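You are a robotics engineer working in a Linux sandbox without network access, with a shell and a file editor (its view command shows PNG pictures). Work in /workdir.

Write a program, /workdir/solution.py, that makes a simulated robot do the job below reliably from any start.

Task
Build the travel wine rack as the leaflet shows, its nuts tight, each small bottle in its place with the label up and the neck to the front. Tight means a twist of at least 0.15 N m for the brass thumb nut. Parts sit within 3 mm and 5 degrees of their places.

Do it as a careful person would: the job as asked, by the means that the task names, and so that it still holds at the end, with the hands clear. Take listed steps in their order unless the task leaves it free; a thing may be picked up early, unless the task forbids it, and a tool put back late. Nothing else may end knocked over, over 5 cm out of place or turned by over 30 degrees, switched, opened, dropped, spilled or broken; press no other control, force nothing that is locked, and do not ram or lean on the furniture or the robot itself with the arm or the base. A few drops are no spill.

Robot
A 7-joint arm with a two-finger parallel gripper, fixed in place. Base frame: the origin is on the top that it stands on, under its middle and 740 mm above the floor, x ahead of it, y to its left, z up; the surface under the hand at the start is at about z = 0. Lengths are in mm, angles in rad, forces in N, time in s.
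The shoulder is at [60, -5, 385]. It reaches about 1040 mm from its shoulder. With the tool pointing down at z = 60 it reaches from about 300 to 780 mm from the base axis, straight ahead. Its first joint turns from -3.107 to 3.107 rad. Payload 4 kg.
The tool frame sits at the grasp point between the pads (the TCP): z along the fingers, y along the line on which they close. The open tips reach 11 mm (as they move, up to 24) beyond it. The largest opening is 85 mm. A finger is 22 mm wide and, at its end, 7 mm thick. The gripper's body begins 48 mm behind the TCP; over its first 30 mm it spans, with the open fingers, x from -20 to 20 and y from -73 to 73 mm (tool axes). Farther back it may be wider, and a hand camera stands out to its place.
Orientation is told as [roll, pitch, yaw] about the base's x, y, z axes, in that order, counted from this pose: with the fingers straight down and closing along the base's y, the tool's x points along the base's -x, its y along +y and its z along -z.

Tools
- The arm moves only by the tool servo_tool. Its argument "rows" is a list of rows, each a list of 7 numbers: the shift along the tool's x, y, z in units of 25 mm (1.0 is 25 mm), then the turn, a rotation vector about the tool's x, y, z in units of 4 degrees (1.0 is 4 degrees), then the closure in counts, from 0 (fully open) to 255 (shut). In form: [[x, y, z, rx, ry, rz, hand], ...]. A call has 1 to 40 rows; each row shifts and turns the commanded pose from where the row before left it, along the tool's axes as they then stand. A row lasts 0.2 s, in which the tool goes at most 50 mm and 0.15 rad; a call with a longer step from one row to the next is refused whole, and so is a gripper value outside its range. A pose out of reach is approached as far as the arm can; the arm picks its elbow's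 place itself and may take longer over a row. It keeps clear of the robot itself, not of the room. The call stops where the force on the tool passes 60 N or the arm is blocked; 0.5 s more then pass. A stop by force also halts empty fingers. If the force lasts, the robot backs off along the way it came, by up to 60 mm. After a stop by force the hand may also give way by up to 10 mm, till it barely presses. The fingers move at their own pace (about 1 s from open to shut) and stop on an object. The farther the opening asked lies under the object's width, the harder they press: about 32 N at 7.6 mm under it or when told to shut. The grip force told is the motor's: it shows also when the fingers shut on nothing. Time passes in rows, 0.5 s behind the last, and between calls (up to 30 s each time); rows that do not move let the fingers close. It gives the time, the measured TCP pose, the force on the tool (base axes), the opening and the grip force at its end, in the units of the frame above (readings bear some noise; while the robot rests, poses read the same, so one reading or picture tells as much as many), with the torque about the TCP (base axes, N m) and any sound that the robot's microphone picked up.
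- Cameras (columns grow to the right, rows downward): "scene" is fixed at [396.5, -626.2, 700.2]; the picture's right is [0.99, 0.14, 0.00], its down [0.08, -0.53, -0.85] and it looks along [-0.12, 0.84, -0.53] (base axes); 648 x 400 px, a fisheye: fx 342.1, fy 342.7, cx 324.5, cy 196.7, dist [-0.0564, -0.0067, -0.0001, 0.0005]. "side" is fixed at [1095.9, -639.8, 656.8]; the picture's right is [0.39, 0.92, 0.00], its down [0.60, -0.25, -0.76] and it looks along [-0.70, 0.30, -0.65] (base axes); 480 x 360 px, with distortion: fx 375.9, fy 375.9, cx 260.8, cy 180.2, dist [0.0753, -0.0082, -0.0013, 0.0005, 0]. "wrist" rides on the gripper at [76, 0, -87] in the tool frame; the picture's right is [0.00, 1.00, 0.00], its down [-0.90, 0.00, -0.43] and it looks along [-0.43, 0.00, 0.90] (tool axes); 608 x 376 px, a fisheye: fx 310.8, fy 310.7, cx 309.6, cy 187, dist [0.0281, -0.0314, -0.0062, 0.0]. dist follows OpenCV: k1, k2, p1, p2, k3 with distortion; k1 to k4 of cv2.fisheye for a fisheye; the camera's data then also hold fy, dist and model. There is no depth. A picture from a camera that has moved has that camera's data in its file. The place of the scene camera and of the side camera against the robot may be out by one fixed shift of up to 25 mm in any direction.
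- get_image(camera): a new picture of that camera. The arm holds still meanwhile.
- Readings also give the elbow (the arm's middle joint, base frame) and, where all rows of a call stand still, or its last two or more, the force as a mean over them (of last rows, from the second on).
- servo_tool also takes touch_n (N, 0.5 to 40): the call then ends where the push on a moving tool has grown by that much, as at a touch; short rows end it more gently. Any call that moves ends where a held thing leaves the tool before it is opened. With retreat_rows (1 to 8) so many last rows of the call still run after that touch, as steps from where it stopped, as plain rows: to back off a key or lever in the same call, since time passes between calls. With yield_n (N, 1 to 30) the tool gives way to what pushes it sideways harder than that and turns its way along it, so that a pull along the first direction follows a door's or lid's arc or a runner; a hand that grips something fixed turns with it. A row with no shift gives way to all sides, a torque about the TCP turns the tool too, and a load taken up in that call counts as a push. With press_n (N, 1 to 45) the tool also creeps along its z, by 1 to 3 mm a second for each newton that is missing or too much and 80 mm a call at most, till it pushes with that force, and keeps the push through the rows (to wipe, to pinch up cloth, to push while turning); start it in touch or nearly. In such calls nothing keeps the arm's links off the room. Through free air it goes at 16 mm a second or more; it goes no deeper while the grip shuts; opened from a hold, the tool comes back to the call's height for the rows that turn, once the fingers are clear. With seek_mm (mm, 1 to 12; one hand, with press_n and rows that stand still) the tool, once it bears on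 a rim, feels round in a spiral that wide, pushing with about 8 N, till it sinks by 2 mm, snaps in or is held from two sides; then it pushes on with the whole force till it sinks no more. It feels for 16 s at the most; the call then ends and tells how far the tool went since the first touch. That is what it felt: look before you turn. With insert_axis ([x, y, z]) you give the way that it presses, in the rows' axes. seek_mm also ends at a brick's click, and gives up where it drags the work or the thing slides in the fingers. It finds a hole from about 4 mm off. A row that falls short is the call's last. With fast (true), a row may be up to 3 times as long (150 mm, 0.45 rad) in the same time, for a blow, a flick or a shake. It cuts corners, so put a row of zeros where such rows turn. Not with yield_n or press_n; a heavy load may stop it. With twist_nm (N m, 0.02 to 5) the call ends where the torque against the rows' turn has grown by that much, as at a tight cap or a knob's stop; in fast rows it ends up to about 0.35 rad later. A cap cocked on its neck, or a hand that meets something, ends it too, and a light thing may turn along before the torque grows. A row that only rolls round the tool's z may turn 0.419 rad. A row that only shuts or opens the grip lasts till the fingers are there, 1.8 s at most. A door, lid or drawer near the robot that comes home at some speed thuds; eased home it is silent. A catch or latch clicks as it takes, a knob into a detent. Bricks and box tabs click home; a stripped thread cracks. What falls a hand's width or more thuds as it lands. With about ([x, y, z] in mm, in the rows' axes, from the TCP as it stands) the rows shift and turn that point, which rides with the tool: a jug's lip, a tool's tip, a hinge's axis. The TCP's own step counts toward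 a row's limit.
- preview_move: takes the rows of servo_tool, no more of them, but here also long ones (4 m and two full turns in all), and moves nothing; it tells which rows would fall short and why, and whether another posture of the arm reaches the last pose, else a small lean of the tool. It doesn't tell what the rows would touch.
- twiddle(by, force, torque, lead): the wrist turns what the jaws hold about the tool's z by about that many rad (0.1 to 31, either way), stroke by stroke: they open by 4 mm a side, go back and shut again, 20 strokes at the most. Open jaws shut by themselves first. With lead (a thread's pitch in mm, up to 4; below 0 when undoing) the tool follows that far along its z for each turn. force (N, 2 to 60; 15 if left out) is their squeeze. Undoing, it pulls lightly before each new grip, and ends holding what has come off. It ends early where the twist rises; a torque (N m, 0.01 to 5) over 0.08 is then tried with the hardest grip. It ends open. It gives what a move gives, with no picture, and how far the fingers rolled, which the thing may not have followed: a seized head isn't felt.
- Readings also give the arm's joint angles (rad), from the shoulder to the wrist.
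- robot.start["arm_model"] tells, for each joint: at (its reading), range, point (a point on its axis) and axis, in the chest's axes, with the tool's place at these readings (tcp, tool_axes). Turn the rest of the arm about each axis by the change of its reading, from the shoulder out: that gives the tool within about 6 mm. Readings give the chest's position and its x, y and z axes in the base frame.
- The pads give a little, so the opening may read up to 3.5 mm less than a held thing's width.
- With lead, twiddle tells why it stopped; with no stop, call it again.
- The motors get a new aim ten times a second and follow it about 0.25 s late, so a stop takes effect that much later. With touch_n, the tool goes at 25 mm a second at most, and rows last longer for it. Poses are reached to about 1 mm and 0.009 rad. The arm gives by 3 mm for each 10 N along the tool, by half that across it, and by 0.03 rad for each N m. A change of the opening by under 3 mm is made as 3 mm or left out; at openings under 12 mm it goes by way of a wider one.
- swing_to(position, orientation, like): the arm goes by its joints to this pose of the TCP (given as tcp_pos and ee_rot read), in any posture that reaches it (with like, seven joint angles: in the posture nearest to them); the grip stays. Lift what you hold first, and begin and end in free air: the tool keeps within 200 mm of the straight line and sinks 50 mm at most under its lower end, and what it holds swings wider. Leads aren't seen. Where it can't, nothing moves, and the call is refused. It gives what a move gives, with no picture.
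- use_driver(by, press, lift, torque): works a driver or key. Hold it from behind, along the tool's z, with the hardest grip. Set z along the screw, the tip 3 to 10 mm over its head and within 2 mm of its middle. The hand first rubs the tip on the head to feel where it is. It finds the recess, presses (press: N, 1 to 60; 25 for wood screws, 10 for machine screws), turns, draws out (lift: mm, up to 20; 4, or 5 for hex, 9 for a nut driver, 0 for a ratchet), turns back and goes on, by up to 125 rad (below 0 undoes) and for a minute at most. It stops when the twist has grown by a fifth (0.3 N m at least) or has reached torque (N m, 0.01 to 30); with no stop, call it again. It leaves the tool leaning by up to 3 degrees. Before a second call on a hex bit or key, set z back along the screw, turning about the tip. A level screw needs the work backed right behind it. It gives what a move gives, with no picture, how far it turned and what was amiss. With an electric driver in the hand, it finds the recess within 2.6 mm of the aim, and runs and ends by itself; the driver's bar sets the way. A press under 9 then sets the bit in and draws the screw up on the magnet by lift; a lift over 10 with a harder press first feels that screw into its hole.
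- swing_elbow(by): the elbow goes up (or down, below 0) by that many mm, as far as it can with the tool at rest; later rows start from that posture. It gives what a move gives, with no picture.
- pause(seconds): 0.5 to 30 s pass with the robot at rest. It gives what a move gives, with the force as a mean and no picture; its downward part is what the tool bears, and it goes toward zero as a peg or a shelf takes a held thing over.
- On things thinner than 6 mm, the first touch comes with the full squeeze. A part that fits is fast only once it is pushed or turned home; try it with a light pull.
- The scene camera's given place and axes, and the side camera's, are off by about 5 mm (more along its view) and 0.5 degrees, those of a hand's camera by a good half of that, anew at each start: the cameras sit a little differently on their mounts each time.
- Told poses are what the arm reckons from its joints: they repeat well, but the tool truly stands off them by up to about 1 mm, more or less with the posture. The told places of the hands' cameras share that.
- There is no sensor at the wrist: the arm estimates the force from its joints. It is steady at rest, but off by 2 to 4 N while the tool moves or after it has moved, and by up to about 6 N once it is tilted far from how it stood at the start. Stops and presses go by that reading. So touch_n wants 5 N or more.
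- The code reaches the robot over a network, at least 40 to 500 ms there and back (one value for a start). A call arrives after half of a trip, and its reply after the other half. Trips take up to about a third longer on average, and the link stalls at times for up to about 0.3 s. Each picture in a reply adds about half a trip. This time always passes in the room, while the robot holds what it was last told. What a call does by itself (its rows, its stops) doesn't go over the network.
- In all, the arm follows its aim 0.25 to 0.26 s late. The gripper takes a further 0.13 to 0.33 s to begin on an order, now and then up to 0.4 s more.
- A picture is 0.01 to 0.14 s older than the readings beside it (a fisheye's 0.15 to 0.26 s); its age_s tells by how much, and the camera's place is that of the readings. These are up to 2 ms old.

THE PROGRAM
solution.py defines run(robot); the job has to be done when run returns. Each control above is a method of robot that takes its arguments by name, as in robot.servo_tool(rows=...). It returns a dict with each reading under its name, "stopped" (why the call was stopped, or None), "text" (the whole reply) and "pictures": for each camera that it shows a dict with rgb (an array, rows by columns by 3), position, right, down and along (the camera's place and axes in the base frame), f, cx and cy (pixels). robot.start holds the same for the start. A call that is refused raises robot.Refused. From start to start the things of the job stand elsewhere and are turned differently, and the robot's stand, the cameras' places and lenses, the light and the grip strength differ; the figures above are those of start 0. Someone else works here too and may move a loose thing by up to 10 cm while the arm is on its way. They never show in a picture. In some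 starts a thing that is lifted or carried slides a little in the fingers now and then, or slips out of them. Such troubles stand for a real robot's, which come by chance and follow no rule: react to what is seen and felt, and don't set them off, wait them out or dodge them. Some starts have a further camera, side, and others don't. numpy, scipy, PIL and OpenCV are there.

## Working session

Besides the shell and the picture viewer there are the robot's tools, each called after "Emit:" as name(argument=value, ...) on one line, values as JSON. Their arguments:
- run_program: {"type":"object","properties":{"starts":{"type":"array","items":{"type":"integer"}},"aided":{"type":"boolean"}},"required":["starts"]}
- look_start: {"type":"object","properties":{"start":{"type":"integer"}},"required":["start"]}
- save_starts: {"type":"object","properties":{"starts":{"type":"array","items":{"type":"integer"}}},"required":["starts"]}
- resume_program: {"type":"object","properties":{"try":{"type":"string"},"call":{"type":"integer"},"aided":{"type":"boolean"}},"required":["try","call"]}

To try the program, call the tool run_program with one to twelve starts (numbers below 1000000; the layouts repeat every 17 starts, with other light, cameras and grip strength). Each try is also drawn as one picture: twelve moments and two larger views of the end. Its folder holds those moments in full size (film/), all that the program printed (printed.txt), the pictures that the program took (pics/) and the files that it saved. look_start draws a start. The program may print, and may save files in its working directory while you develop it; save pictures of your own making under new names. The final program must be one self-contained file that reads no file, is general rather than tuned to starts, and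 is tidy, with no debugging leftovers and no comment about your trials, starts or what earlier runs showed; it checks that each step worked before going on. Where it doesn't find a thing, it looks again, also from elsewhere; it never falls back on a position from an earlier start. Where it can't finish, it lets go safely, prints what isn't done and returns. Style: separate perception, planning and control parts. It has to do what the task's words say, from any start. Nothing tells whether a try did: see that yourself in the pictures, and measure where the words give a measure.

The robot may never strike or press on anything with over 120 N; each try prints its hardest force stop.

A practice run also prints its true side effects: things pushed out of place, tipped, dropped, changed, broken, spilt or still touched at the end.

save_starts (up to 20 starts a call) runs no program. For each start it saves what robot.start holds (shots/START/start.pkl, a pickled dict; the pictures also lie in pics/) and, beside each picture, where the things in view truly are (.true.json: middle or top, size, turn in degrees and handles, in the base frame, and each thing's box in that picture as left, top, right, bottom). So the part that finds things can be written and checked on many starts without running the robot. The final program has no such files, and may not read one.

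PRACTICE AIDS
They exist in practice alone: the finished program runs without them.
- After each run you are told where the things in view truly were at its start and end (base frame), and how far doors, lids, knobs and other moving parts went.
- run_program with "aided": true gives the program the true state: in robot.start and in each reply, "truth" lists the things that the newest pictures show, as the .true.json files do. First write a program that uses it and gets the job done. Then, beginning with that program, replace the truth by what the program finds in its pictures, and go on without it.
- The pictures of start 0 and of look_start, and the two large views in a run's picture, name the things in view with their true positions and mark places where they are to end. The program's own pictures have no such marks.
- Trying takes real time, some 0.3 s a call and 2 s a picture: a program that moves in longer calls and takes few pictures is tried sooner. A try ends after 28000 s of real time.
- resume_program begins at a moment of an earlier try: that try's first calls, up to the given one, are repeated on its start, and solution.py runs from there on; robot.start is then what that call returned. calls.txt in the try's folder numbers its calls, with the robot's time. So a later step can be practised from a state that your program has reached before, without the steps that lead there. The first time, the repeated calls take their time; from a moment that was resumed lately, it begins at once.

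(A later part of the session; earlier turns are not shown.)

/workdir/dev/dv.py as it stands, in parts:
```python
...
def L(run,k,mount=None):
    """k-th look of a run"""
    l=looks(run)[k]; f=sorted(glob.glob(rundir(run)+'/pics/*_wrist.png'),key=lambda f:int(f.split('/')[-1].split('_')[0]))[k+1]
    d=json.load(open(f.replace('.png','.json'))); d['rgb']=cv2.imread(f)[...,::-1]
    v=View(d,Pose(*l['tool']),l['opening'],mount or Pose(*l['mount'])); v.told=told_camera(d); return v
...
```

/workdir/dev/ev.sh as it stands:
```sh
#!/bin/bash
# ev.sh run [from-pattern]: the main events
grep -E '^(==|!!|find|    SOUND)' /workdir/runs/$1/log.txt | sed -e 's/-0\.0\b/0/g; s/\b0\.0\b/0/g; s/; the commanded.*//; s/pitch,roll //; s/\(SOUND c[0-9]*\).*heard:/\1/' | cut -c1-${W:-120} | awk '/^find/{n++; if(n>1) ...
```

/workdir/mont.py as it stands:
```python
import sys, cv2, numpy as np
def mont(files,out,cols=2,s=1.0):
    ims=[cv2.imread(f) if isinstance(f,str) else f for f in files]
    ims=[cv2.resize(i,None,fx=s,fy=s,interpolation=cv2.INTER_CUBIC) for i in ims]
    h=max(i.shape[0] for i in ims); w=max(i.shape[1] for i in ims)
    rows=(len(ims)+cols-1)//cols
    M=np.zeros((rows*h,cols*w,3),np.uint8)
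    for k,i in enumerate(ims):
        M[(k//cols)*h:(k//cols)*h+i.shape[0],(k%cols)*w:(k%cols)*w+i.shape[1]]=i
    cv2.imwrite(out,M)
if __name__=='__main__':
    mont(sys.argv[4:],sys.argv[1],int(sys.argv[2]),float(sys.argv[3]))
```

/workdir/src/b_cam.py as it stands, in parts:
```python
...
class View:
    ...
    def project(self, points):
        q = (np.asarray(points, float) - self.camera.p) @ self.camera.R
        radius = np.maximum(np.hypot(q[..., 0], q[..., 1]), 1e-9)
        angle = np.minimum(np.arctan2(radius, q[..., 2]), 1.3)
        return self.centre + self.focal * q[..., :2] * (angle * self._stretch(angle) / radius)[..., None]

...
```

```bash
cd /workdir; cat src/b_cam.py src/c_shapes.py src/d_fit.py
```

```text
# =============================================================================
# Perception: pictures
# =============================================================================
def told_camera(picture):
    u, _, vt = np.linalg.svd(np.array([picture[k] for k in ("right", "down", "along")], float).T)
    return Pose(picture["position"], u @ vt)


class View:
    """One picture of the wrist camera, with the tool's pose when it was taken
    and the camera's mount, which is its pose in the tool frame."""

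    def __init__(self, picture, tool, opening, mount):
        self.rgb = np.ascontiguousarray(picture["rgb"][..., :3])
        self.focal = np.array([picture["f"], picture.get("fy", picture["f"])], float)
        self.centre = np.array([picture["cx"], picture["cy"]], float)
        self.dist = np.array(picture.get("dist", [0, 0, 0, 0]), float)
        self.tool, self.opening = tool, opening
        self.remount(mount)
        r, g, b = np.moveaxis(self.rgb.astype(np.float32), 2, 0)
        self.channels = np.dstack([(r + 2 * g + b) / 4, r - g, (r + g) / 2 - b])
        self.free = self._lens_mask() & ~self.covered([tool(h) for h in finger_hulls(opening)], 4)

    def remount(self, mount):
        self.mount, self.camera = mount, self.tool @ mount

    def _stretch(self, angle):
        return 1 + sum(k * angle ** (2 * i + 2) for i, k in enumerate(self.dist))

    def project(self, points):
        q = (np.asarray(points, float) - self.camera.p) @ self.camera.R
        radius = np.maximum(np.hypot(q[..., 0], q[..., 1]), 1e-9)
        angle = np.minimum(np.arctan2(radius, q[..., 2]), 1.3)
        return self.centre + self.focal * q[..., :2] * (angle * self._stretch(angle) / radius)[..., None]

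    def rays(self, pixels):
        q = (np.asarray(pixels, float) - self.centre) / self.focal
        radius = np.maximum(np.hypot(q[..., 0], q[..., 1]), 1e-9)
        angle = radius
        for _ in range(8):
            angle = radius / self._stretch(angle)
        local = np.concatenate([q * (np.sin(angle) / radius)[..., None], np.cos(angle)[..., None]], -1)
        return local @ self.camera.R.T

    def on_level(self, pixels, z):
        rays = self.rays(pixels)
        return self.camera.p + rays * ((z - self.camera.p[2]) / rays[..., 2])[..., None]

    def _lens_mask(self):
        rows, cols = np.indices(self.rgb.shape[:2])
        mask = np.hypot(cols - self.centre[0], rows - self.centre[1]) < 0.98 * self.focal[0]
        mask[:3] = mask[-3:] = False
        mask[:, :3] = mask[:, -3:] = False
        return mask

    def covered(self, hulls, margin=2):
        """The pixels behind which these convex point sets stand."""
        mask = np.zeros(self.rgb.shape[:2], np.uint8)
        for hull in hulls:
            pixels = self.project(hull).astype(np.float32)
            cv2.fillConvexPoly(mask, np.round(cv2.convexHull(pixels)).astype(np.int32), 1)
        return cv2.dilate(mask, np.ones((2 * margin + 1,) * 2, np.uint8)) > 0

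    def sample(self, image, pixels):
        flat = pixels.reshape(-1, pixels.shape[-2], 2).astype(np.float32)
        values = cv2.remap(image, flat[..., 0], flat[..., 1], cv2.INTER_LINEAR, borderMode=cv2.BORDER_REPLICATE)
        return values.reshape(pixels.shape[:-1] + image.shape[2:])

    @staticmethod
    def inside(mask, pixels):
        col, row = np.moveaxis(np.round(pixels).astype(int), -1, 0)
        within = (col >= 0) & (col < mask.shape[1]) & (row >= 0) & (row < mask.shape[0])
        return within & mask[np.clip(row, 0, mask.shape[0] - 1), np.clip(col, 0, mask.shape[1] - 1)]


# =============================================================================
# Perception: the outlines that the parts show to an eye, in their own frames
# =============================================================================
ROD_FEET = box((-ROD_X, ROD_X), (-ROD_Y, ROD_Y), (0,))
LYING = Pose(R=[[0, 0, 1], [0, -1, 0], [1, 0, 0]])


class Edge:
    """A curve of a part.  `out` points away from the part, where it is a border."""

    def __init__(self, points, out=None, weight=1.0, tag=""):
        self.points, self.weight, self.tag = np.asarray(points, float), weight, tag
        self.out = np.zeros_like(self.points) + (0 if out is None else out)


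def line(a, b, spacing=2.0):
    count = max(3, int(np.linalg.norm(np.subtract(b, a)) / spacing))
    return np.linspace(a, b, count)


def grazing(eye, radius):
    """The bearing of an eye from the z axis, and half the arc it sees of a cylinder."""
    return np.arctan2(eye[1], eye[0]), np.arccos(min(1.0, radius / max(np.hypot(eye[0], eye[1]), 1e-6)))


def flanks(eye, radius, low, high, spacing=1.5, **how):
    """The two side lines of a cylinder round the z axis."""
    bearing, half = grazing(eye, radius)
    if half < 0.5:
        return []
    return [Edge(line(low * UP, high * UP, spacing) + radius * out, out, **how)
            for out in spokes(bearing - half, bearing + half, 2)]


def rim(radius, z, first=0.0, last=2 * np.pi, border=1.0, spacing=1.2, **how):
    out = spokes(first, last, max(5, int(radius * (last - first) / spacing)))
    return Edge(radius * out + z * UP, border * out, **how)


def near_rim(eye, radius, z, share=0.85, **how):
    bearing, half = grazing(eye, radius)
    return [rim(radius, z, bearing - share * half, bearing + share * half, **how)] if half > 0.5 else []


def placed(edges, pose):
    return [Edge(pose(e.points), e.out @ pose.R.T, e.weight, e.tag) for e in edges]


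def rod_edges(eye, low=SLAB[2] + 3, spacing=2.0):
    bearing, _ = grazing(eye, ROD_R)
    tip = rim(ROD_R - 0.3, ROD_TOP - 0.3, bearing + 1.8, bearing + 2 * np.pi - 1.8, spacing=0.8, tag="tip")
    return flanks(eye, ROD_R, low, ROD_TOP - 1, spacing, tag="rod") + [tip]


def stub_edges(eye):
    """What stands out of an upper rail of a rod."""
    return rod_edges(eye, NUT_Z + 0.5, 0.8) + near_rim(eye, HOLE_R, NUT_Z, spacing=0.8, tag="hole")


def base_edges(eye):
    x, y, z = SLAB * [0.5, 0.5, 1]
    edges = []
    for s in (-1, 1):
        edges.append(Edge(line([4 - x, s * y, z], [x - 4, s * y, z], 3), [0, s, 0], tag="slab"))
        edges.append(Edge(line([s * x, 4 - y, z], [s * x, y - 4, z], 3), [s, 0, 0], tag="slab"))
    for foot in ROD_FEET:
        edges += placed(rod_edges(eye - foot), Pose(foot))
    return edges


def rail_top(x):
    """The height of a rail's top along it."""
    across = np.abs(x - CRADLE_PITCH * np.clip(np.round(x / CRADLE_PITCH), -1, 1))
    hollow = np.sqrt(np.maximum(CRADLE_R ** 2 - across ** 2, 0)) - CRADLE_R + CRADLE_DEPTH
    return RAIL[2] - np.maximum(hollow, 0)


def rail_edges(eye):
    x, y, z = RAIL * [0.5, 0.5, 1]
    xs = np.linspace(2 - x, x - 2, 130)
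    lip = np.sqrt(CRADLE_R ** 2 - (CRADLE_R - CRADLE_DEPTH) ** 2)
    edges = []
    for s in (-1, 1):
        wall_seen = s * eye[1] > y + 0.05 * eye[2]
        top = np.column_stack([xs, np.full(len(xs), s * y), rail_top(xs)])
        if wall_seen:
            edges.append(Edge(top, weight=0.5, tag="ridge"))
            edges.append(Edge(line([2 - x, s * y, 0], [x - 2, s * y, 0]), [0, s, 0], 0.5, "foot"))
        else:
            edges.append(Edge(top, [0, s, 0], tag="top"))
        if s * eye[0] < x:
            edges.append(Edge(line([s * x, 1.5 - y, z], [s * x, y - 1.5, z], 1.5), [s, 0, 0], tag="end"))
        edges += placed([rim(HOLE_R, z, border=0, weight=1.5, tag="hole")], Pose([s * ROD_X, 0, 0]))
        for middle in (-CRADLE_PITCH, 0, CRADLE_PITCH):
            at = middle + s * lip
            edges.append(Edge(line([at, 1.5 - y, z], [at, y - 1.5, z], 1.5), tag="lip"))
    return edges


def spacer_edges(eye):
    edges = flanks(eye, SPACER_R, 1.5, SPACER_H - 1.5, tag="flank")
    edges += near_rim(eye, SPACER_R, 0.2, weight=0.7, tag="foot")
    bearing, half = grazing(eye, SPACER_R)
    edges.append(rim(SPACER_R, SPACER_H - 0.2, bearing + half, bearing + 2 * np.pi - half, tag="top"))
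    edges.append(rim(BORE_R, SPACER_H - 0.3, border=0, weight=0.4, tag="bore"))
    return edges


def nut_edges(eye):
    edges = flanks(eye, NUT_R, 1.5, NUT_WALL - 1, 1.2, tag="flank")
    edges += near_rim(eye, NUT_R, 0.3, tag="foot")
    radii = np.array([NUT_R, NUT_R, NUT_H - NUT_WALL])
    sight = (eye - NUT_WALL * UP) / radii
    distance = np.linalg.norm(sight)
    side = np.cross(sight, UP + 1e-6)
    side /= np.linalg.norm(side)
    over = np.cross(side, sight / distance)
    arc = spokes(-0.05, np.pi + 0.05, 28)
    out = arc[:, :1] * side + arc[:, 1:2] * over
    dome = sight / distance ** 2 + out * np.sqrt(1 - distance ** -2)
    return edges + [Edge(dome * radii + NUT_WALL * UP, out, tag="dome")]


def bottle_edges(eye):
    """Worked out with the bottle stood on its foot, its label towards x."""
    eye = LYING.inverse(eye)
    bearing, half = grazing(eye, BOTTLE_R)
    edges = flanks(eye, BOTTLE_R, 4 - BOTTLE_HALF, SHOULDER_X, 3, weight=0.5, tag="body")
    edges += flanks(eye, CAP_R, CAP_X + 2, BOTTLE_HALF - 2, 2, tag="cap")
    edges += near_rim(eye, CAP_R, CAP_X, 0.7, border=0, tag="collar")
    edges += near_rim(eye, CAP_R, BOTTLE_HALF, 0.7, border=0, tag="crown")
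    edges += near_rim(eye, BOTTLE_R - 0.5, -BOTTLE_HALF, 0.7, border=0, weight=0.4, spacing=2, tag="heel")
    first, last = max(0.08 - LABEL_ARC, bearing - 0.85 * half), min(LABEL_ARC - 0.08, bearing + 0.85 * half)
    if last > first + 0.2:
        edges += [rim(BOTTLE_R, at, first, last, 0, 1.5, tag="label%d" % i) for i, at in enumerate(LABEL_X)]
    for side in (-LABEL_ARC, LABEL_ARC):
        if abs(wrap(side - bearing)) < 0.8 * half:
            seam = line((LABEL_X[0] + 2) * UP, (LABEL_X[1] - 2) * UP, 3)
            edges.append(Edge(seam + BOTTLE_R * spokes(side, side, 1), tag="seam"))
    return placed(edges, LYING)


def rail_hulls():
    x, y, z = RAIL * [0.5, 0.5, 1]
    hulls = [box((-x, x), (-y, y), (0, z - CRADLE_DEPTH))]
    for low, high in ((-x, -89), (-47, -21), (21, 47), (89, x)):
        hulls.append(np.vstack([box((low, high), (-y, y), (z,)),
                                box((max(low - 13, -x), min(high + 13, x)), (-y, y), (z - CRADLE_DEPTH,))]))
    return hulls


class Kind:
    """A kind of part: its outline, its bulk, its width in a grip, and the height
    of its origin over what it rests on."""

    def __init__(self, name, outline, hulls, width=0.0, rest=0.0):
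        self.name, self.outline, self.width, self.rest = name, outline, width, rest
        self.solids = [Solid(hull) for hull in hulls]
        self.corners = np.vstack(hulls)
        self.cores = np.array([hull.mean(0) for hull in hulls])
        self.skin = np.vstack([solid.skin(5.0) for solid in self.solids])
        self.bounds = Solid(box(*zip(self.corners.min(0), self.corners.max(0))))


BASE = Kind("base", base_edges, [box((-SLAB[0] / 2, SLAB[0] / 2), (-SLAB[1] / 2, SLAB[1] / 2), (0, SLAB[2]))]
            + [turned((ROD_R, SLAB[2]), (ROD_R, ROD_TOP)) + foot for foot in ROD_FEET])
RAILS = Kind("rail", rail_edges, rail_hulls(), RAIL[1])
SPACERS = Kind("spacer", spacer_edges, [turned((SPACER_R, 0), (SPACER_R, SPACER_H))], 2 * SPACER_R)
NUTS = Kind("nut", nut_edges, [turned((NUT_R, 0), (NUT_R, NUT_WALL + 2), (4, NUT_H))], 2 * NUT_R)
BOTTLES = Kind("bottle", bottle_edges,
               [LYING(turned((BOTTLE_R, -BOTTLE_HALF), (BOTTLE_R, SHOULDER_X), (21, 37), (CAP_R, 48))),
                LYING(turned((CAP_R, 48), (CAP_R, BOTTLE_HALF)))], 2 * BOTTLE_R, BOTTLE_R)
ROUND = (SPACERS, NUTS)


class Part:
    """One thing on the bench."""

    def __init__(self, kind, pose, colour=None, views=()):
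        self.kind, self.pose, self.colour, self.views = kind, pose, colour, views
        self.fitted, self.slack = False, kind is NUTS

    def __str__(self):
        return " ".join(filter(None, (self.colour, self.kind.name)))

    def overlaps(self, other):
        return min(a.clearance(b.pose(b.kind.cores)) for a, b in ((self, other), (other, self))) < 3

    def clearance(self, points, enough=15.0):
        """How near these points come to the part, up to `enough`."""
        local = self.pose.inverse(points)
        local = local[self.kind.bounds.distance(local) < enough]
        return min(solid.distance(local).min(initial=enough) for solid in self.kind.solids)

    def hides(self, eye, points):
        """Which of these points the part hides from an eye."""
        sight = points - eye
        ends = self.pose.inverse(points - 4 * sight / np.linalg.norm(sight, axis=1, keepdims=True))
        eye = self.pose.inverse(eye)
        hidden = self.kind.bounds.crosses(eye, ends, 1.0)
        if hidden.any():
            hidden[hidden] = np.any([solid.crosses(eye, ends[hidden], 1.0) for solid in self.kind.solids], 0)
        return hidden

# =============================================================================
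# Perception: fitting an outline to pictures
# =============================================================================
PROFILE_STEP = 0.5


class Probes:
    """Edge strength across a part's predicted outline in one picture."""

    def __init__(self, view, edges, pose, reach, in_the_way=()):
        self.offsets = np.arange(-reach, reach + 0.01, PROFILE_STEP)
        across = np.arange(-reach - 0.5, reach + 0.51, PROFILE_STEP)
        parts = []
        every = pose(np.vstack([edge.points for edge in edges]))
        hidden = sum((other.hides(view.camera.p, every) for other in in_the_way), np.zeros(len(every))) > 0
        for edge, unseen in zip(edges, np.split(hidden, np.cumsum([len(edge.points) for edge in edges]))):
            world = pose(edge.points)
            pixels = view.project(world)
            along = np.gradient(pixels, axis=0)
            length = np.maximum(np.linalg.norm(along, axis=1), 1e-6)
            normal = along[:, ::-1] * [1, -1] / length[:, None]
            seen = ~unseen & view.inside(view.free, pixels + 2 * normal) & view.inside(view.free, pixels - 2 * normal)
            if seen.sum() < 3:
                continue
            profile = view.sample(view.channels, pixels[:, None] + across[:, None] * normal[:, None])
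            slope = ndimage.uniform_filter1d(profile[:, 2:] - profile[:, :-2], 3, axis=0, mode="nearest")
            outward = np.sign(((view.project(world + 0.1 * edge.out @ pose.R.T) - pixels) * normal).sum(1))
            weight = edge.weight * np.minimum(length / 2, 1)
            columns = (edge.points, pixels, normal, outward, weight, np.linalg.norm(slope, axis=2),
                       np.full(len(pixels), edge.tag))
            parts.append([column[seen] for column in columns])
        self.count = sum(len(part[0]) for part in parts)
        if not self.count:
            return
        (self.points, self.pixels, self.normal, self.outward, self.weight, self.strength,
         self.tags) = (np.concatenate(column) for column in zip(*parts))
        sizes = np.array([1e-2] * 3 + [1e-4] * 3)
        self.slopes = np.column_stack([
            ((view.project(pose.nudged(step)(self.points)) - self.pixels) * self.normal).sum(1) / size
            for step, size in zip(np.diag(sizes), sizes)] + [self.outward])
        seen = view.camera.inverse @ pose
        shifts = self.slopes[:, :3] @ seen.R.T
        turns = self.slopes[:, 3:6] @ seen.R.T + np.cross(seen.p, shifts)
        self.slopes = np.hstack([self.slopes, -shifts, -turns])

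    def support(self, steps):
        """How well the picture bears out the outline after each of these steps."""
        index = np.round((steps @ self.slopes[:, :6].T - self.offsets[0]) / PROFILE_STEP).astype(int)
        level = self.strength / (self.strength + 8.0)
        level = np.pad(level - level.mean(1, keepdims=True), ((0, 0), (1, 1)))
        return level[np.arange(self.count), np.clip(index + 1, 0, level.shape[1] - 1)] @ self.weight

    def peaks(self, spread):
        """The offset and the strength of the likeliest edge on each probe."""
        s = self.strength
        is_peak = (s[:, 1:-1] >= s[:, :-2]) & (s[:, 1:-1] > s[:, 2:])
        merit = is_peak * s[:, 1:-1] * np.exp(-0.5 * (self.offsets[1:-1] / spread) ** 2)
        best, rows = merit.argmax(1) + 1, np.arange(self.count)
        a, b, c = s[rows, best - 1], s[rows, best], s[rows, best + 1]
        fine = np.clip(0.5 * (a - c) / np.minimum(a - 2 * b + c, -1e-6), -0.5, 0.5)
        return self.offsets[best] + PROFILE_STEP * fine, b * (merit.max(1) > 0)


class Fit:
    """A pose, the share of the outline that was found there, and in how many views."""

    def __init__(self, pose, quality=0.0, views=0, doubt=np.full(6, np.inf), shares=None):
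        self.pose, self.quality, self.views, self.doubt, self.shares = pose, quality, views, doubt, shares or {}


def fit_outline(shape, views, pose, slack, search=None, in_the_way=(), mount_slack=np.zeros(6)):
    """Fits a part's pose to the edges in some pictures.

    shape(eye) gives its outline, `slack` how far each of its six coordinates is
    trusted, and `search` how far to try each of them first.  The outline may look
    a little too wide or too narrow all round.  With `mount_slack`, the camera's
    mount is fitted too, and the views take the new one.
    """
    def probe(at, reach):
        found = [Probes(view, shape(at.inverse(view.camera.p)), at, reach, in_the_way) for view in views]
        return [probes for probes in found if probes.count]

    if search is not None:
        pose = search_outline(probe, pose, np.asarray(search, float))
    prior, prior_mount, bloom = pose, views[0].mount, 0.0
    firmness = 1 / np.maximum(np.hstack([slack, 0.5, mount_slack]), 1e-6) ** 2
    for spread in (9.0, 7.0, 5.0, 3.0) * bool(np.any(mount_slack)) + (2.0, 1.5, 1.2, 1.0, 1.0):
        probes = probe(pose, max(4.0, 2 * spread))
        if not probes:
            return Fit(pose)
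        offset, strength = np.concatenate([p.peaks(spread + 0.5) for p in probes], axis=1)
        slopes = np.concatenate([p.slopes for p in probes])
        weight = np.concatenate([p.weight for p in probes])
        home = np.hstack([pose.step_to(prior), 0, views[0].mount.step_to(prior_mount)])
        step = bloom * np.eye(13)[6]
        for _ in range(4):
            miss = offset - slopes @ step
            trust = weight * strength ** 2 / (strength ** 2 + 36) / (1 + (2 * miss / spread) ** 2) ** 2
            normal = (slopes.T * trust) @ slopes + np.diag(firmness)
            step = np.linalg.solve(normal, (slopes.T * trust) @ offset + firmness * home)
        pose, bloom = pose.nudged(step), step[6]
        if np.any(mount_slack):
            for view in views:
                view.remount(view.mount.nudged(step[7:]))
    found = (np.abs(miss) < 0.9) & (strength > 3)
    tags = np.concatenate([p.tags for p in probes])
    shares = {tag: found[tags == tag].mean() for tag in set(tags)}
    return Fit(pose, found @ weight / max(weight.sum(), 15), len(probes), np.sqrt(np.diag(np.linalg.inv(normal)))[:6], shares)


def search_outline(probe, pose, search):
    """The best of a grid of poses round a guess, coarsely and then finely."""
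    for _ in range(2):
        probes = probe(pose, 1.0)
        if not probes:
            break
        rates = np.percentile(np.abs(np.concatenate([p.slopes[:, :6] for p in probes])), 90, axis=0)
        spans = search * rates
        grain = max(1.0, (np.prod(2 * spans[spans > 0.5] + 1) / 4000) ** (1 / max(1, (spans > 0.5).sum())))
        counts = np.round(spans / grain).astype(int)
        axes = [np.linspace(-s, s, 2 * n + 1) if n else [0.0] for s, n in zip(search, counts)]
        steps = np.stack(np.meshgrid(*axes), -1).reshape(-1, 6)
        support = 0
        for p in probe(pose, np.ceil(min(45, np.linalg.norm(spans) + 3))):
            p.strength = ndimage.maximum_filter1d(p.strength, 2 * int(grain - 0.01) + 1, axis=1)
            support = support + p.support(steps)
        pose = pose.nudged(steps[np.argmax(support)])
        search = np.minimum(search, (grain + 1.5) / np.maximum(rates, 1e-6))
    return pose
```

```bash
cd /workdir; cat dev/dv.py; ls runs/020_start127 | grep -v ck | head; ls runs/020_start127/pics | wc -l; ls runs/020_start127/film; df -h /workdir | tail -1
```

```text
import sys,glob,json,time; sys.path.insert(0,'/workdir'); sys.path.insert(0,'/workdir/dev')
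from mont import mont
for f in sorted(glob.glob('/workdir/src/[a-z]_*.py')): exec(compile(open(f).read(),f,'exec'))
np.set_printoptions(precision=2,suppress=True,linewidth=170)
M0=np.array([-1.04,-2.27,-2.11,-5.19e-3,.73e-3,2.37e-3])
CAMT=Pose([76,0,-87.],np.array([[0,1,0],[-.9026,0,-.4305],[-.4305,0,.9026]]).T)
def LV(f,mount=M0,opening=85.3):
    d=json.load(open(f.replace('.png','.json'))); d['rgb']=cv2.imread(f)[...,::-1]
    return View(d,told_camera(d)@CAMT.inverse,opening,CAMT.nudged(mount))
def V(run,n,**k): return LV(glob.glob(f'/workdir/runs/{run:03d}_*/pics/{n:03d}_wrist.png')[0],**k)
def rundir(run): return glob.glob(f'/workdir/runs/{run[0]:03d}_start{run[1]}' if isinstance(run,tuple) else f'/workdir/runs/{run:03d}_*')[0]
def looks(run): return [json.loads(l) for l in open(rundir(run)+'/looks.txt')]
def L(run,k,mount=None):
    """k-th look of a run"""
    l=looks(run)[k]; f=sorted(glob.glob(rundir(run)+'/pics/*_wrist.png'),key=lambda f:int(f.split('/')[-1].split('_')[0]))[k+1]
    d=json.load(open(f.replace('.png','.json'))); d['rgb']=cv2.imread(f)[...,::-1]
    v=View(d,Pose(*l['tool']),l['opening'],mount or Pose(*l['mount'])); v.told=told_camera(d); return v
def draw(view,items,s=2,crop=None,mask=False):
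    im=cv2.resize(view.rgb[...,::-1],None,fx=s,fy=s,interpolation=cv2.INTER_CUBIC)
    if mask: im[cv2.resize((~view.free).astype(np.uint8),None,fx=s,fy=s,interpolation=0)>0,2]//=3
    allp=[]
    for shape,pose in items:
        for e in shape(pose.inverse(view.camera.p)):
            P=(view.project(pose(e.points))+.5)*s-.5; allp.append(P)
            for u in P: cv2.circle(im,(int(round(u[0])),int(round(u[1]))),1 if s>2.5 else 0,(255,0,255),-1)
    if crop:
        c=np.concatenate(allp).mean(0); im=cv2.getRectSubPix(im,(crop,crop),(float(c[0]),float(c[1])))
    return im
def ps(p): return np.concatenate([p.p,np.degrees(Rotation.from_matrix(p.R).as_euler('xyz'))])
def bytag(shape,views,pose):
    """median edge offset in mm-ish per tag, outward positive"""
    o={}
    for v in views:
        p=Probes(v,shape(pose.inverse(v.camera.p)),pose,5.)
        if not p.count: continue
        off,s=p.peaks(2.5); sc=np.linalg.norm(pose(p.points)-v.camera.p,axis=1)/310
        for t,a,b,c,d,j in zip(p.tags,off,s,p.outward,sc,p.slopes):
            if b>4: o.setdefault(str(t),[]).append(a*c*d if c else a/j[0] if abs(j[0])>.3 else np.nan)
    return {k:(round(float(np.nanmedian(v)),2),len(v)) for k,v in o.items()}

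def layout(s):
    th={}
    for f in glob.glob(f'/workdir/shots/{s%17}/pics/*.true.json'):
        for t in json.load(open(f))['things']: th[(t['name'],tuple(t['centre']))]=t
    P=[]
    for t in th.values():
        n=t['name']; x,y,z=t['centre']; w=np.radians(t['yaw'])
        if 'base' in n: rack=Part(BASE,Pose.flat(x,y,0,w))
        elif 'bottle' in n: P.append(Part(BOTTLES,Pose.flat(x,y,29.5,w+np.pi/2),n.split()[1].split('-')[0]))
        elif 'rail' in n: P.append(Part(RAILS,Pose.flat(x,y,5,w)))
        elif 'spacer' in n: P.append(Part(SPACERS,Pose.flat(x,y,5,w)))
    S=[p for p in P if p.kind is SPACERS]
    for a in S:
        for b in S:
            d=b.pose.p-a.pose.p
            if 40<np.linalg.norm(d)<60 and d@a.pose.R[:,1]<0: P+=[Part(NUTS,b.pose.shifted(-50*k*a.pose.R[:,1])) for k in (1,2)]
    return rack,P

import pickle,re
KINDS={k.name:k for k in (BASE,RAILS,SPACERS,NUTS,BOTTLES)}
def CK(run,c):
    d=pickle.load(open(rundir(run)+'/ck%04d.pkl'%c,'rb')); sc=Scene(); sc.base=Part(BASE,Pose(*d['base'])); sc.beds=[Pose(*p) for p in d['beds']]
    for k,p,col,f,vs in d['parts']:
        sc.parts.append(Part(KINDS[k],Pose(*p),col)); sc.parts[-1].fitted,sc.parts[-1].slack=f if isinstance(f,tuple) else (f,False)
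    sc.bench=d.get('bench')
    if sc.bench is None: sc.bench=bench_outline(sc.others()+[Part(BOTTLES,p) for p in sc.beds])
    return sc
def episodes(run):
    """(header, call, lines)"""
    out=[]
    for l in open(rundir(run)+'/log.txt'):
        if l.startswith('=='): out.append((l.strip(),int(re.search(r'c(\d+)$',l.strip()).group(1)),[]))
        elif out: out[-1][2].append(l.rstrip())
    return out
calls.txt
film
film.png
log.txt
looks.txt
pics
printed.txt
solution.py
676
00_0s.png
01_58s.png
02_122s.png
03_229s.png
04_358s.png
05_553s.png
06_797s.png
07_1063s.png
08_1311s.png
09_1704s.png
10_2093s.png
11_2578s.png
/dev/vda        252G  6.1G   76G   8% /
```

```bash
cd /workdir; cat mont.py; grep -n -A4 '^!! ' runs/020_start127/log.txt | grep -E ' L[0-9]+' | head -5; grep -B3 '^!! MISHAP c637' runs/020_start127/log.txt | cut -c1-150;  grep -B3 -A3 '^!! MISHAP c289' runs/020_start146/log.txt | cut -c1-150; grep -B3 -A3 '^!! MISHAP c212' runs/020_start130/log.txt | cut -c1-150; grep -B12 -A5 '^!! MISHAP c220' runs/020_start134/log.txt | cut -c1-170
```

```text
import sys, cv2, numpy as np
def mont(files,out,cols=2,s=1.0):
    ims=[cv2.imread(f) if isinstance(f,str) else f for f in files]
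    ims=[cv2.resize(i,None,fx=s,fy=s,interpolation=cv2.INTER_CUBIC) for i in ims]
    h=max(i.shape[0] for i in ims); w=max(i.shape[1] for i in ims)
    rows=(len(ims)+cols-1)//cols
    M=np.zeros((rows*h,cols*w,3),np.uint8)
    for k,i in enumerate(ims):
        M[(k//cols)*h:(k//cols)*h+i.shape[0],(k%cols)*w:(k%cols)*w+i.shape[1]]=i
    cv2.imwrite(out,M)
if __name__=='__main__':
    mont(sys.argv[4:],sys.argv[1],int(sys.argv[2]),float(sys.argv[3]))
334-  L114  bottle [-0.3 3.2 2.5 -0.0 -0.0 2.0] q0.85 body0.9 cap0.9 collar0.8 crown0.9 heel0.0 label00.8 label11.0 seam0.9
335-  L114  bottle [0.8 1.0 2.5 -0.0 -0.0 -2.7] q0.90 body1.0 cap0.9 collar0.5 crown1.0 heel0.5 label00.9 label10.8 seam1.0
351-  L122  bottle [-1.1 3.9 3.2 0.0 0.0 2.1] q0.90 body1.0 cap1.0 collar0.7 crown1.0 heel0.4 label01.0 label11.0 seam0.7
380-  L166  bottle [-0.3 3.1 3.1 0.0 0.0 2.0] q0.84 body0.9 cap1.0 collar0.6 crown1.0 heel0.2 label01.0 label11.0 seam0.6
402-  L199  bottle [-0.7 3.5 3.6 0.0 0.0 2.0] q0.85 body1.0 cap1.0 collar0.5 crown1.0 heel0.0 label00.9 label11.0 seam0.7
== TAKE nut [562.3 -301.3 5.0 -0.0 0.0 -180.0] to [-118.0 40.0 128.0 0.0 0.0 180.0] pitch,roll [-4.0 0.0] c631
  L161  nut [7.4 -0.7 0.0 -0.0 0.0 -0.0] q0.55 dome0.5 flank0.5 foot0.6
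  L162  nut [-1.0 -0.6 -0.0 0.0 -0.0 -0.0] q0.45 dome0.6 flank0.4 foot0.3
!! MISHAP c637 the nut is not where it was
  L67  spacer [-0.0 -0.2 0.3 -0.0 0.0 -0.0] q0.94 bore0.5 flank1.0 foot1.0 top1.0
    grip0 c288 t639 [98.8 -242.4 56.7] e [0.0 -0.1 -0.4 -0.1 -0.1 -0.1] F [0.3 1.4 -1.4] T [-0.23 0.16 0.00] w 14.8 g30 el8 J [-0.01 0.34] 0.10 
    > c289 t641 [98.8 -242.2 97.5] e [0.0 0.0 0.0 0.0 0.0 0.0] F [1.8 0.4 -1.5] T [-0.11 0.20 -0.09] w 0.0 g23 el3 J [0.05 0.33] 0.10 r 5: the held th
!! MISHAP c289 stopped in row 5: the held thing left the tool; the commanded pose is now the measured one
    grip25 c290 t642 [98.8 -242.1 97.3] e [0.0 0.1 -0.2 0.1 0.0 -0.0] F [1.8 0.4 -1.5] T [-0.11 0.19 -0.09] w 24.7 g0 el3 J [0.05 0.33] 0.10 
  L71  spacer [0.1 -1.4 1.5 -0.0 0.0 0.0] q0.94 bore1.0 flank0.8 foot1.0 top1.0
  L71  nut [1.8 2.6 0.4 0.0 0.0 0.0] q0.96 dome1.0 flank1.0 foot0.9
  L75  rail [0.4 -0.1 -0.2 -0.0 0.0 -0.1] q0.88 lip0.7 top0.9
    grip0 c211 t438 [0.6 -409.0 32.2] e [0.3 -0.0 -0.6 -0.2 0.0 0.0] F [0.6 1.1 2.2] T [0.07 0.45 -0.20] w 16.0 g33 el37 J [0.19 -0.93] -1.43 
    > c212 t439 [0.7 -409.4 73.2] e [0.0 0.0 0.0 0.0 0.0 0.0] F [0.3 1.1 0.7] T [-0.05 -0.01 -0.05] w 0.0 g24 el48 J [0.26 -0.96] -1.43 r 3: the held 
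!! MISHAP c212 stopped in row 3: the held thing left the tool; the commanded pose is now the measured one
    grip26 c213 t440 [0.7 -409.4 73.1] e [0.0 0.0 -0.1 0.1 -0.0 -0.0] F [0.3 1.0 0.8] T [-0.05 0.01 -0.04] w 25.8 g0 el48 J [0.26 -0.96] -1.43 
    swing_elbow  c216 t446 [0.6 -409.1 255.0] e [0.0 0.0 0.0 0.0 0.0 0.0] F [-0.1 0.4 0.3] T [0.10 0.02 0.07] w 85.3 g0 el76 J [0.62 -2.01] -2.35 
    swing_elbow  c219 t450 [0.5 -409.8 254.8] e [0.0 0.0 0.0 0.0 0.0 0.0] F [0.4 0.5 1.0] T [0.07 0.13 0.18] w 85.3 g0 el50 J [0.43 -2.12] -2.35 
  L77 HELD rail [0.1 0.0 -0.1 0.0 -0.2 -0.0] q0.90 lip0.9 top0.9
  L77  base [-0.4 0.1 -0.0 0.0 -0.0 -0.0] q0.92 rod0.8 slab1.0 tip1.0
    >to c211 t401 [474.8 -282.4 169.1] e [-0.1 0.2 -0.4 0.2 -0.4 -0.1] F [0.6 -1.8 -1.1] T [0.20 0.23 0.03] w 16.0 g28 el41 J [-0.19 1.57] 1.37 
      z 140.0
    land1 c213 t404 [474.8 -282.5 169.6] e [-0.1 0.1 0.1 0.1 0.2 -0.0] F [1.3 -1.3 -2.0] T [0.23 0.27 0.03] w 16.0 g28 el38 J [-0.18 1.56] 1.37 
    >to c214 t406 [474.9 -282.9 157.7] e [-0.1 -0.4 0.2 0.5 -0.2 -0.0] F [0.1 -0.7 0.5] T [0.22 0.03 -0.01] w 16.0 g28 el41 J [-0.19 1.58] 1.37 
      z 128.6
  L78 HELD rail [-1.0 0.0 4.6 0.0 0.6 -0.1] q0.80 lip0.4 top0.9
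    >to c217 t412 [474.6 -282.9 77.2] e [0.0 0.0 0.0 0.0 0.0 0.0] F [0.7 -1.8 -1.0] T [0.22 0.19 -0.04] w 16.0 g28 el54 J [-0.23 1.62] 1.38 r 19: touch
      z 52.7
  L79 HELD rail [1.2 -2.1 -0.7 0.0 0.1 0.1] q0.26 lip0.3 top0.2
  L79 HELD rail [2.0 -1.5 9.1 -0.0 1.7 0.1] q0.27 lip0.4 top0.2
!! MISHAP c220 the rail has slipped
  L80 HELD rail [-3.7 -1.8 2.6 -0.0 0.2 0.0] q0.21 lip0.2 top0.2
  L80 HELD rail [-8.9 -1.9 -1.2 -0.0 -6.8 0.0] q0.29 lip0.5 top0.2
!! MISHAP c223 the rail has slipped
    >to c224 t427 [704.4 -462.6 65.5] e [0.0 0.0 0.0 0.0 0.0 0.0] F [0.2 -0.2 0.9] T [0.04 0.21 0.02] w 16.0 g28 el3 J [0.04 0.78] 0.69 r 16: touch
      z 41.0
```

```bash
cd /workdir; export OMP_NUM_THREADS=1; cat > /tmp/a.py <<'E'
exec(open('dev/dv.py').read())
mont([L((20,134),k).rgb[...,::-1].copy() for k in (77,78,79,80,81,83)],'v/m.png',2,1.0)
E
python3 /tmp/a.py; grep -B22 '^!! MISHAP c220' runs/020_start134/log.txt | head -12| cut -c1-170
```

```text
  L74 HELD rail [-0.1 0.1 -0.0 0.0 0.2 -0.1] q0.84 lip0.7 top0.9
    swing_elbow  c199 t386 [475.0 -283.1 245.7] e [0.0 0.0 0.0 0.0 0.0 0.0] F [1.0 -0.6 -0.6] T [0.14 0.24 0.00] w 16.0 g28 el39 J [-0.22 1.51] 1.38 
  L75 HELD rail [0.3 -0.1 -3.7 0.0 0.3 -0.0] q0.82 lip0.6 top0.9
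  L75  base [0.6 0.2 0.2 0.0 -0.0 0.0] q0.93 rod0.9 slab1.0 tip1.0
    >to c203 t391 [474.0 -283.3 172.7] e [0.2 -0.1 -0.1 0.3 -0.3 0.1] F [0.0 -0.7 0.3] T [0.05 0.19 -0.05] w 16.0 g27 el50 J [-0.25 1.58] 1.40 
      z 140.4
    land0 c204 t392 [474.0 -283.3 172.9] e [0.2 -0.1 0.1 0.2 -0.3 0.1] F [0.1 -0.6 0.3] T [0.03 0.20 -0.04] w 16.0 g28 el51 J [-0.25 1.58] 1.39 
    >to c205 t394 [473.6 -283.8 161.5] e [-0.2 -0.6 0.7 0.4 -0.6 0.0] F [0.1 -1.4 3.0] T [0.28 0.03 0.05] w 16.0 g28 el53 J [-0.26 1.59] 1.40 
      z 129.2
  L76 HELD rail [-0.1 0.1 3.6 0.0 -1.5 -0.0] q0.89 lip0.9 top0.9
  L77 HELD rail [0.1 0.0 -0.1 0.0 -0.2 -0.0] q0.90 lip0.9 top0.9
  L77  base [-0.4 0.1 -0.0 0.0 -0.0 -0.0] q0.92 rod0.8 slab1.0 tip1.0
```

View /workdir/v/m.png

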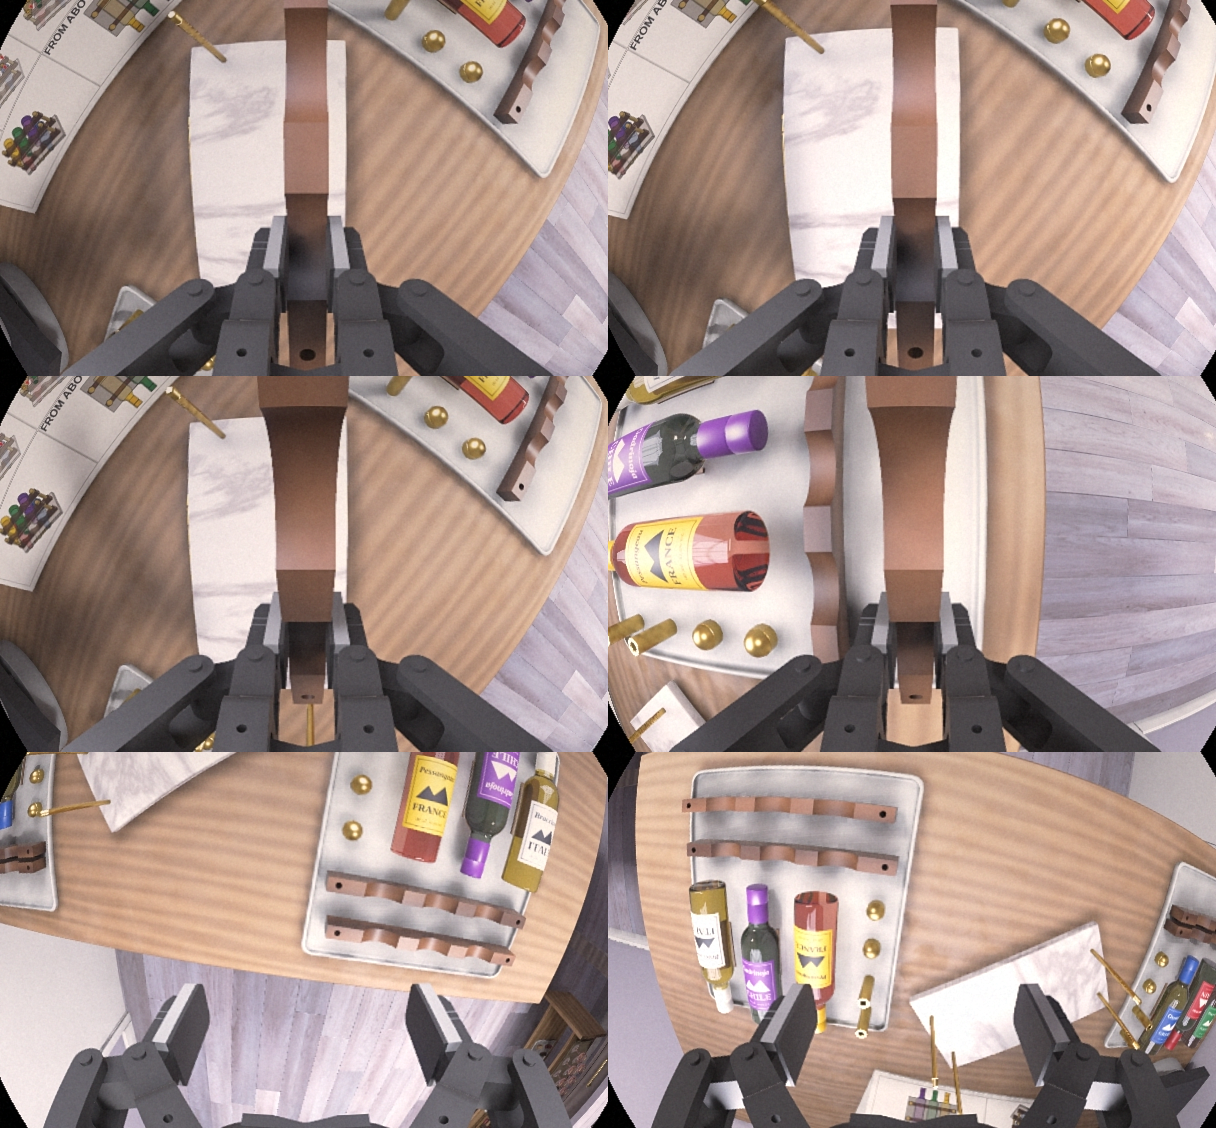

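```bash
cd /workdir; export OMP_NUM_THREADS=1; W=110 dev/ev.sh 020_start130 | head -14; cat > /tmp/a.py <<'E'
exec(open('dev/dv.py').read())
ims=[]
def crop(run,k,p,s=2.0,w=400):
    v=L(run,k); u=v.project(np.array(p,float)); im=cv2.resize(v.rgb[...,::-1],None,fx=s,fy=s,interpolation=cv2.INTER_CUBIC)
    return cv2.getRectSubPix(im,(w,w),(float(u[0]*s),float(u[1]*s)))
for k in (76,77,78): ims.append(crop((20,130),k,[0,-409,20],1.3))
for k in (68,69,70): ims.append(crop((20,146),k,[97,-228,30],2.5))
for k in (161,162): ims.append(crop((20,127),k,[562,-301,15],2.5))
ims.append(crop((20,127),158,[562,-321,15],2.5))
mont(ims,'v/m.png',3,1.0)
E
python3 /tmp/a.py
```

```text
== TAKE rail [630.8 -409.6 5.0 0 0 -0.1] to [0 40.0 16.0 0 0 0] [0 0] c166
== TAKE rail [0.4 -409.1 5.0 0 0 -0.2] to [0 -40.0 16.0 0 0 180.0] [0 0] c198
!! MISHAP c212 stopped in row 3: the held thing left the tool
find [0.7 -409.4 73.2] missing [('rail', None)]
find [696.0 -272.6 29.5] missing [('rail', None)] (x10)
== TAKE rail [-0.5 -410.7 5.0 0 0 0] to [0 -40.0 16.0 0 0 180.0] [0 0] c345
== INSPECT c373
== TAKE red bottle [-27.3 -270.2 29.5 0 0 89.9] to [-68.0 -37.0 58.5 0 0 -90.0] [-6.0 0] c384
!! MISHAP c402 the red bottle met something on its way down
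find [-27.0 -269.8 30.9] missing []
== TAKE red bottle [-27.7 -267.4 29.5 0 0 89.6] to [-68.0 -37.0 58.5 0 0 -90.0] [-6.0 0] c418
== TAKE blue bottle [46.8 -273.6 29.5 0 0 -90.1] to [68.0 -37.0 58.5 0 0 -90.0] [0 0] c449
== TAKE white bottle [732.9 -271.3 29.5 0 0 89.8] to [0 -37.0 58.5 0 0 -90.0] [0 -3.0] c474
== INSPECT c497
```

View /workdir/v/m.png

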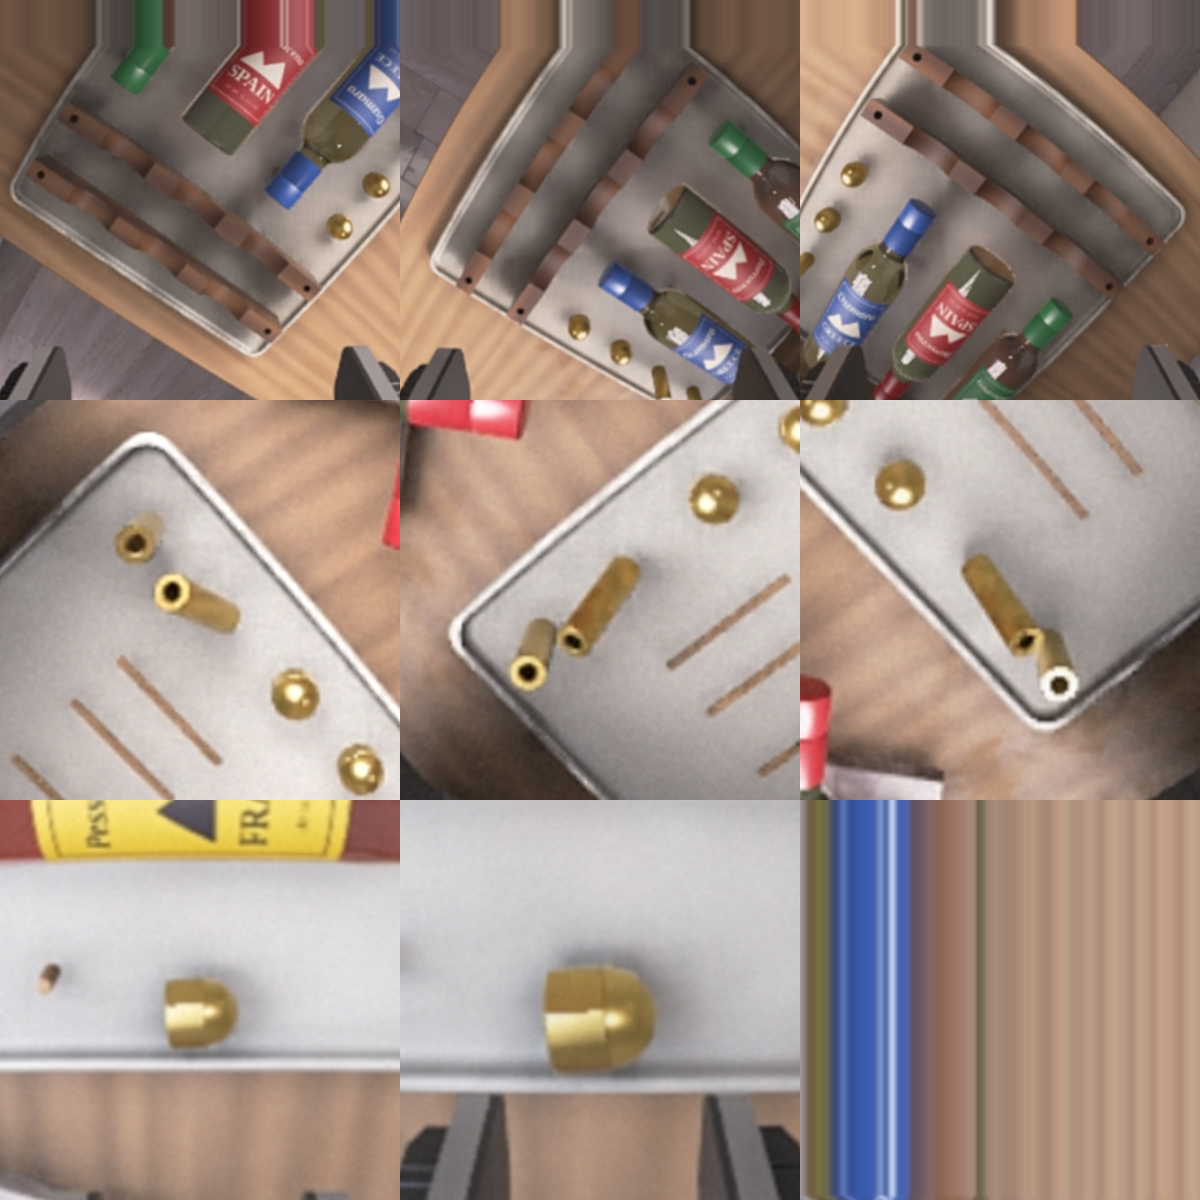

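```bash
cd /workdir; for f in runs/*/log.txt; do awk -v f=${f#runs/} '/^== TAKE/{t=$3" "$4; n++} /grip0/{g=$3; gz=$6} /^    > .*the held/{print f, "take#"n, t, "grip at", g, gz, "lost at", $3, $4,$5,$6, $(NF-4),$(NF-3)}' $f; done | cut -c1-150; echo; for f in runs/*/log.txt; do awk -v f=${f#runs/} '/^== TAKE/{t=$3" "$4; n++} /^!!.*not where it was/{print f, "take#"n, t}' $f; done | sort -u -k1,1 -k3,3| cut -c1-100; for f in runs/01[5-9]*/log.txt runs/020*/log.txt; do grep '^== TAKE' $f; done | awk '{k=$3; if($4=="bottle")k="bottle"; c[k]++} END{for(k in c)print k,c[k]}'
```

```text
016_start106/log.txt take#13 nut [616.1 grip at t1312 33.3] lost at t1535 [267.5 58.5 171.6] held thing
016_start110/log.txt take#13 nut [569.1 grip at t1075 32.4] lost at t1303 [271.1 -107.6 172.7] held thing
016_start111/log.txt take#8 spacer [568.2 grip at t630 57.5] lost at t631 [569.1 -203.0 98.2] held thing
016_start111/log.txt take#11 rail [680.9 grip at t794 34.0] lost at t798 [650.9 -394.8 246.3] held thing
016_start112/log.txt take#14 nut [519.3 grip at t1247 32.8] lost at t1554 [267.7 -96.4 159.7] held thing
018_start129/log.txt take#12 nut [518.7 grip at t794 32.5] lost at t1209 [216.4 -173.6 170.9] held thing
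020_start127/log.txt take#14 nut [561.8 grip at t1132 32.2] lost at t1136 [562.5 -370.6 240.2] held thing
020_start130/log.txt take#2 rail [0.4 grip at t438 32.2] lost at t439 [0.7 -409.4 73.2] held thing
020_start130/log.txt take#12 spacer [112.9 grip at t1305 57.2] lost at t1307 [113.3 -203.3 97.1] held thing
020_start135/log.txt take#8 spacer [205.4 grip at t678 56.7] lost at t680 [204.9 -210.0 96.8] held thing
020_start146/log.txt take#7 spacer [99.7 grip at t639 56.7] lost at t641 [98.8 -242.2 97.5] held thing

016_start102/log.txt take#10 rail [681.7
016_start104/log.txt take#12 nut [131.1
016_start105/log.txt take#16 nut [670.3
016_start112/log.txt take#14 nut [519.3
018_start129/log.txt take#15 nut [103.0
020_start122/log.txt take#15 nut [670.9
020_start127/log.txt take#13 nut [570.2
020_start131/log.txt take#1 rail [101.9
020_start132/log.txt take#2 rail [107.4
020_start134/log.txt take#1 rail [124.1
spacer 95
nut 98
rail 102
bottle 155
```

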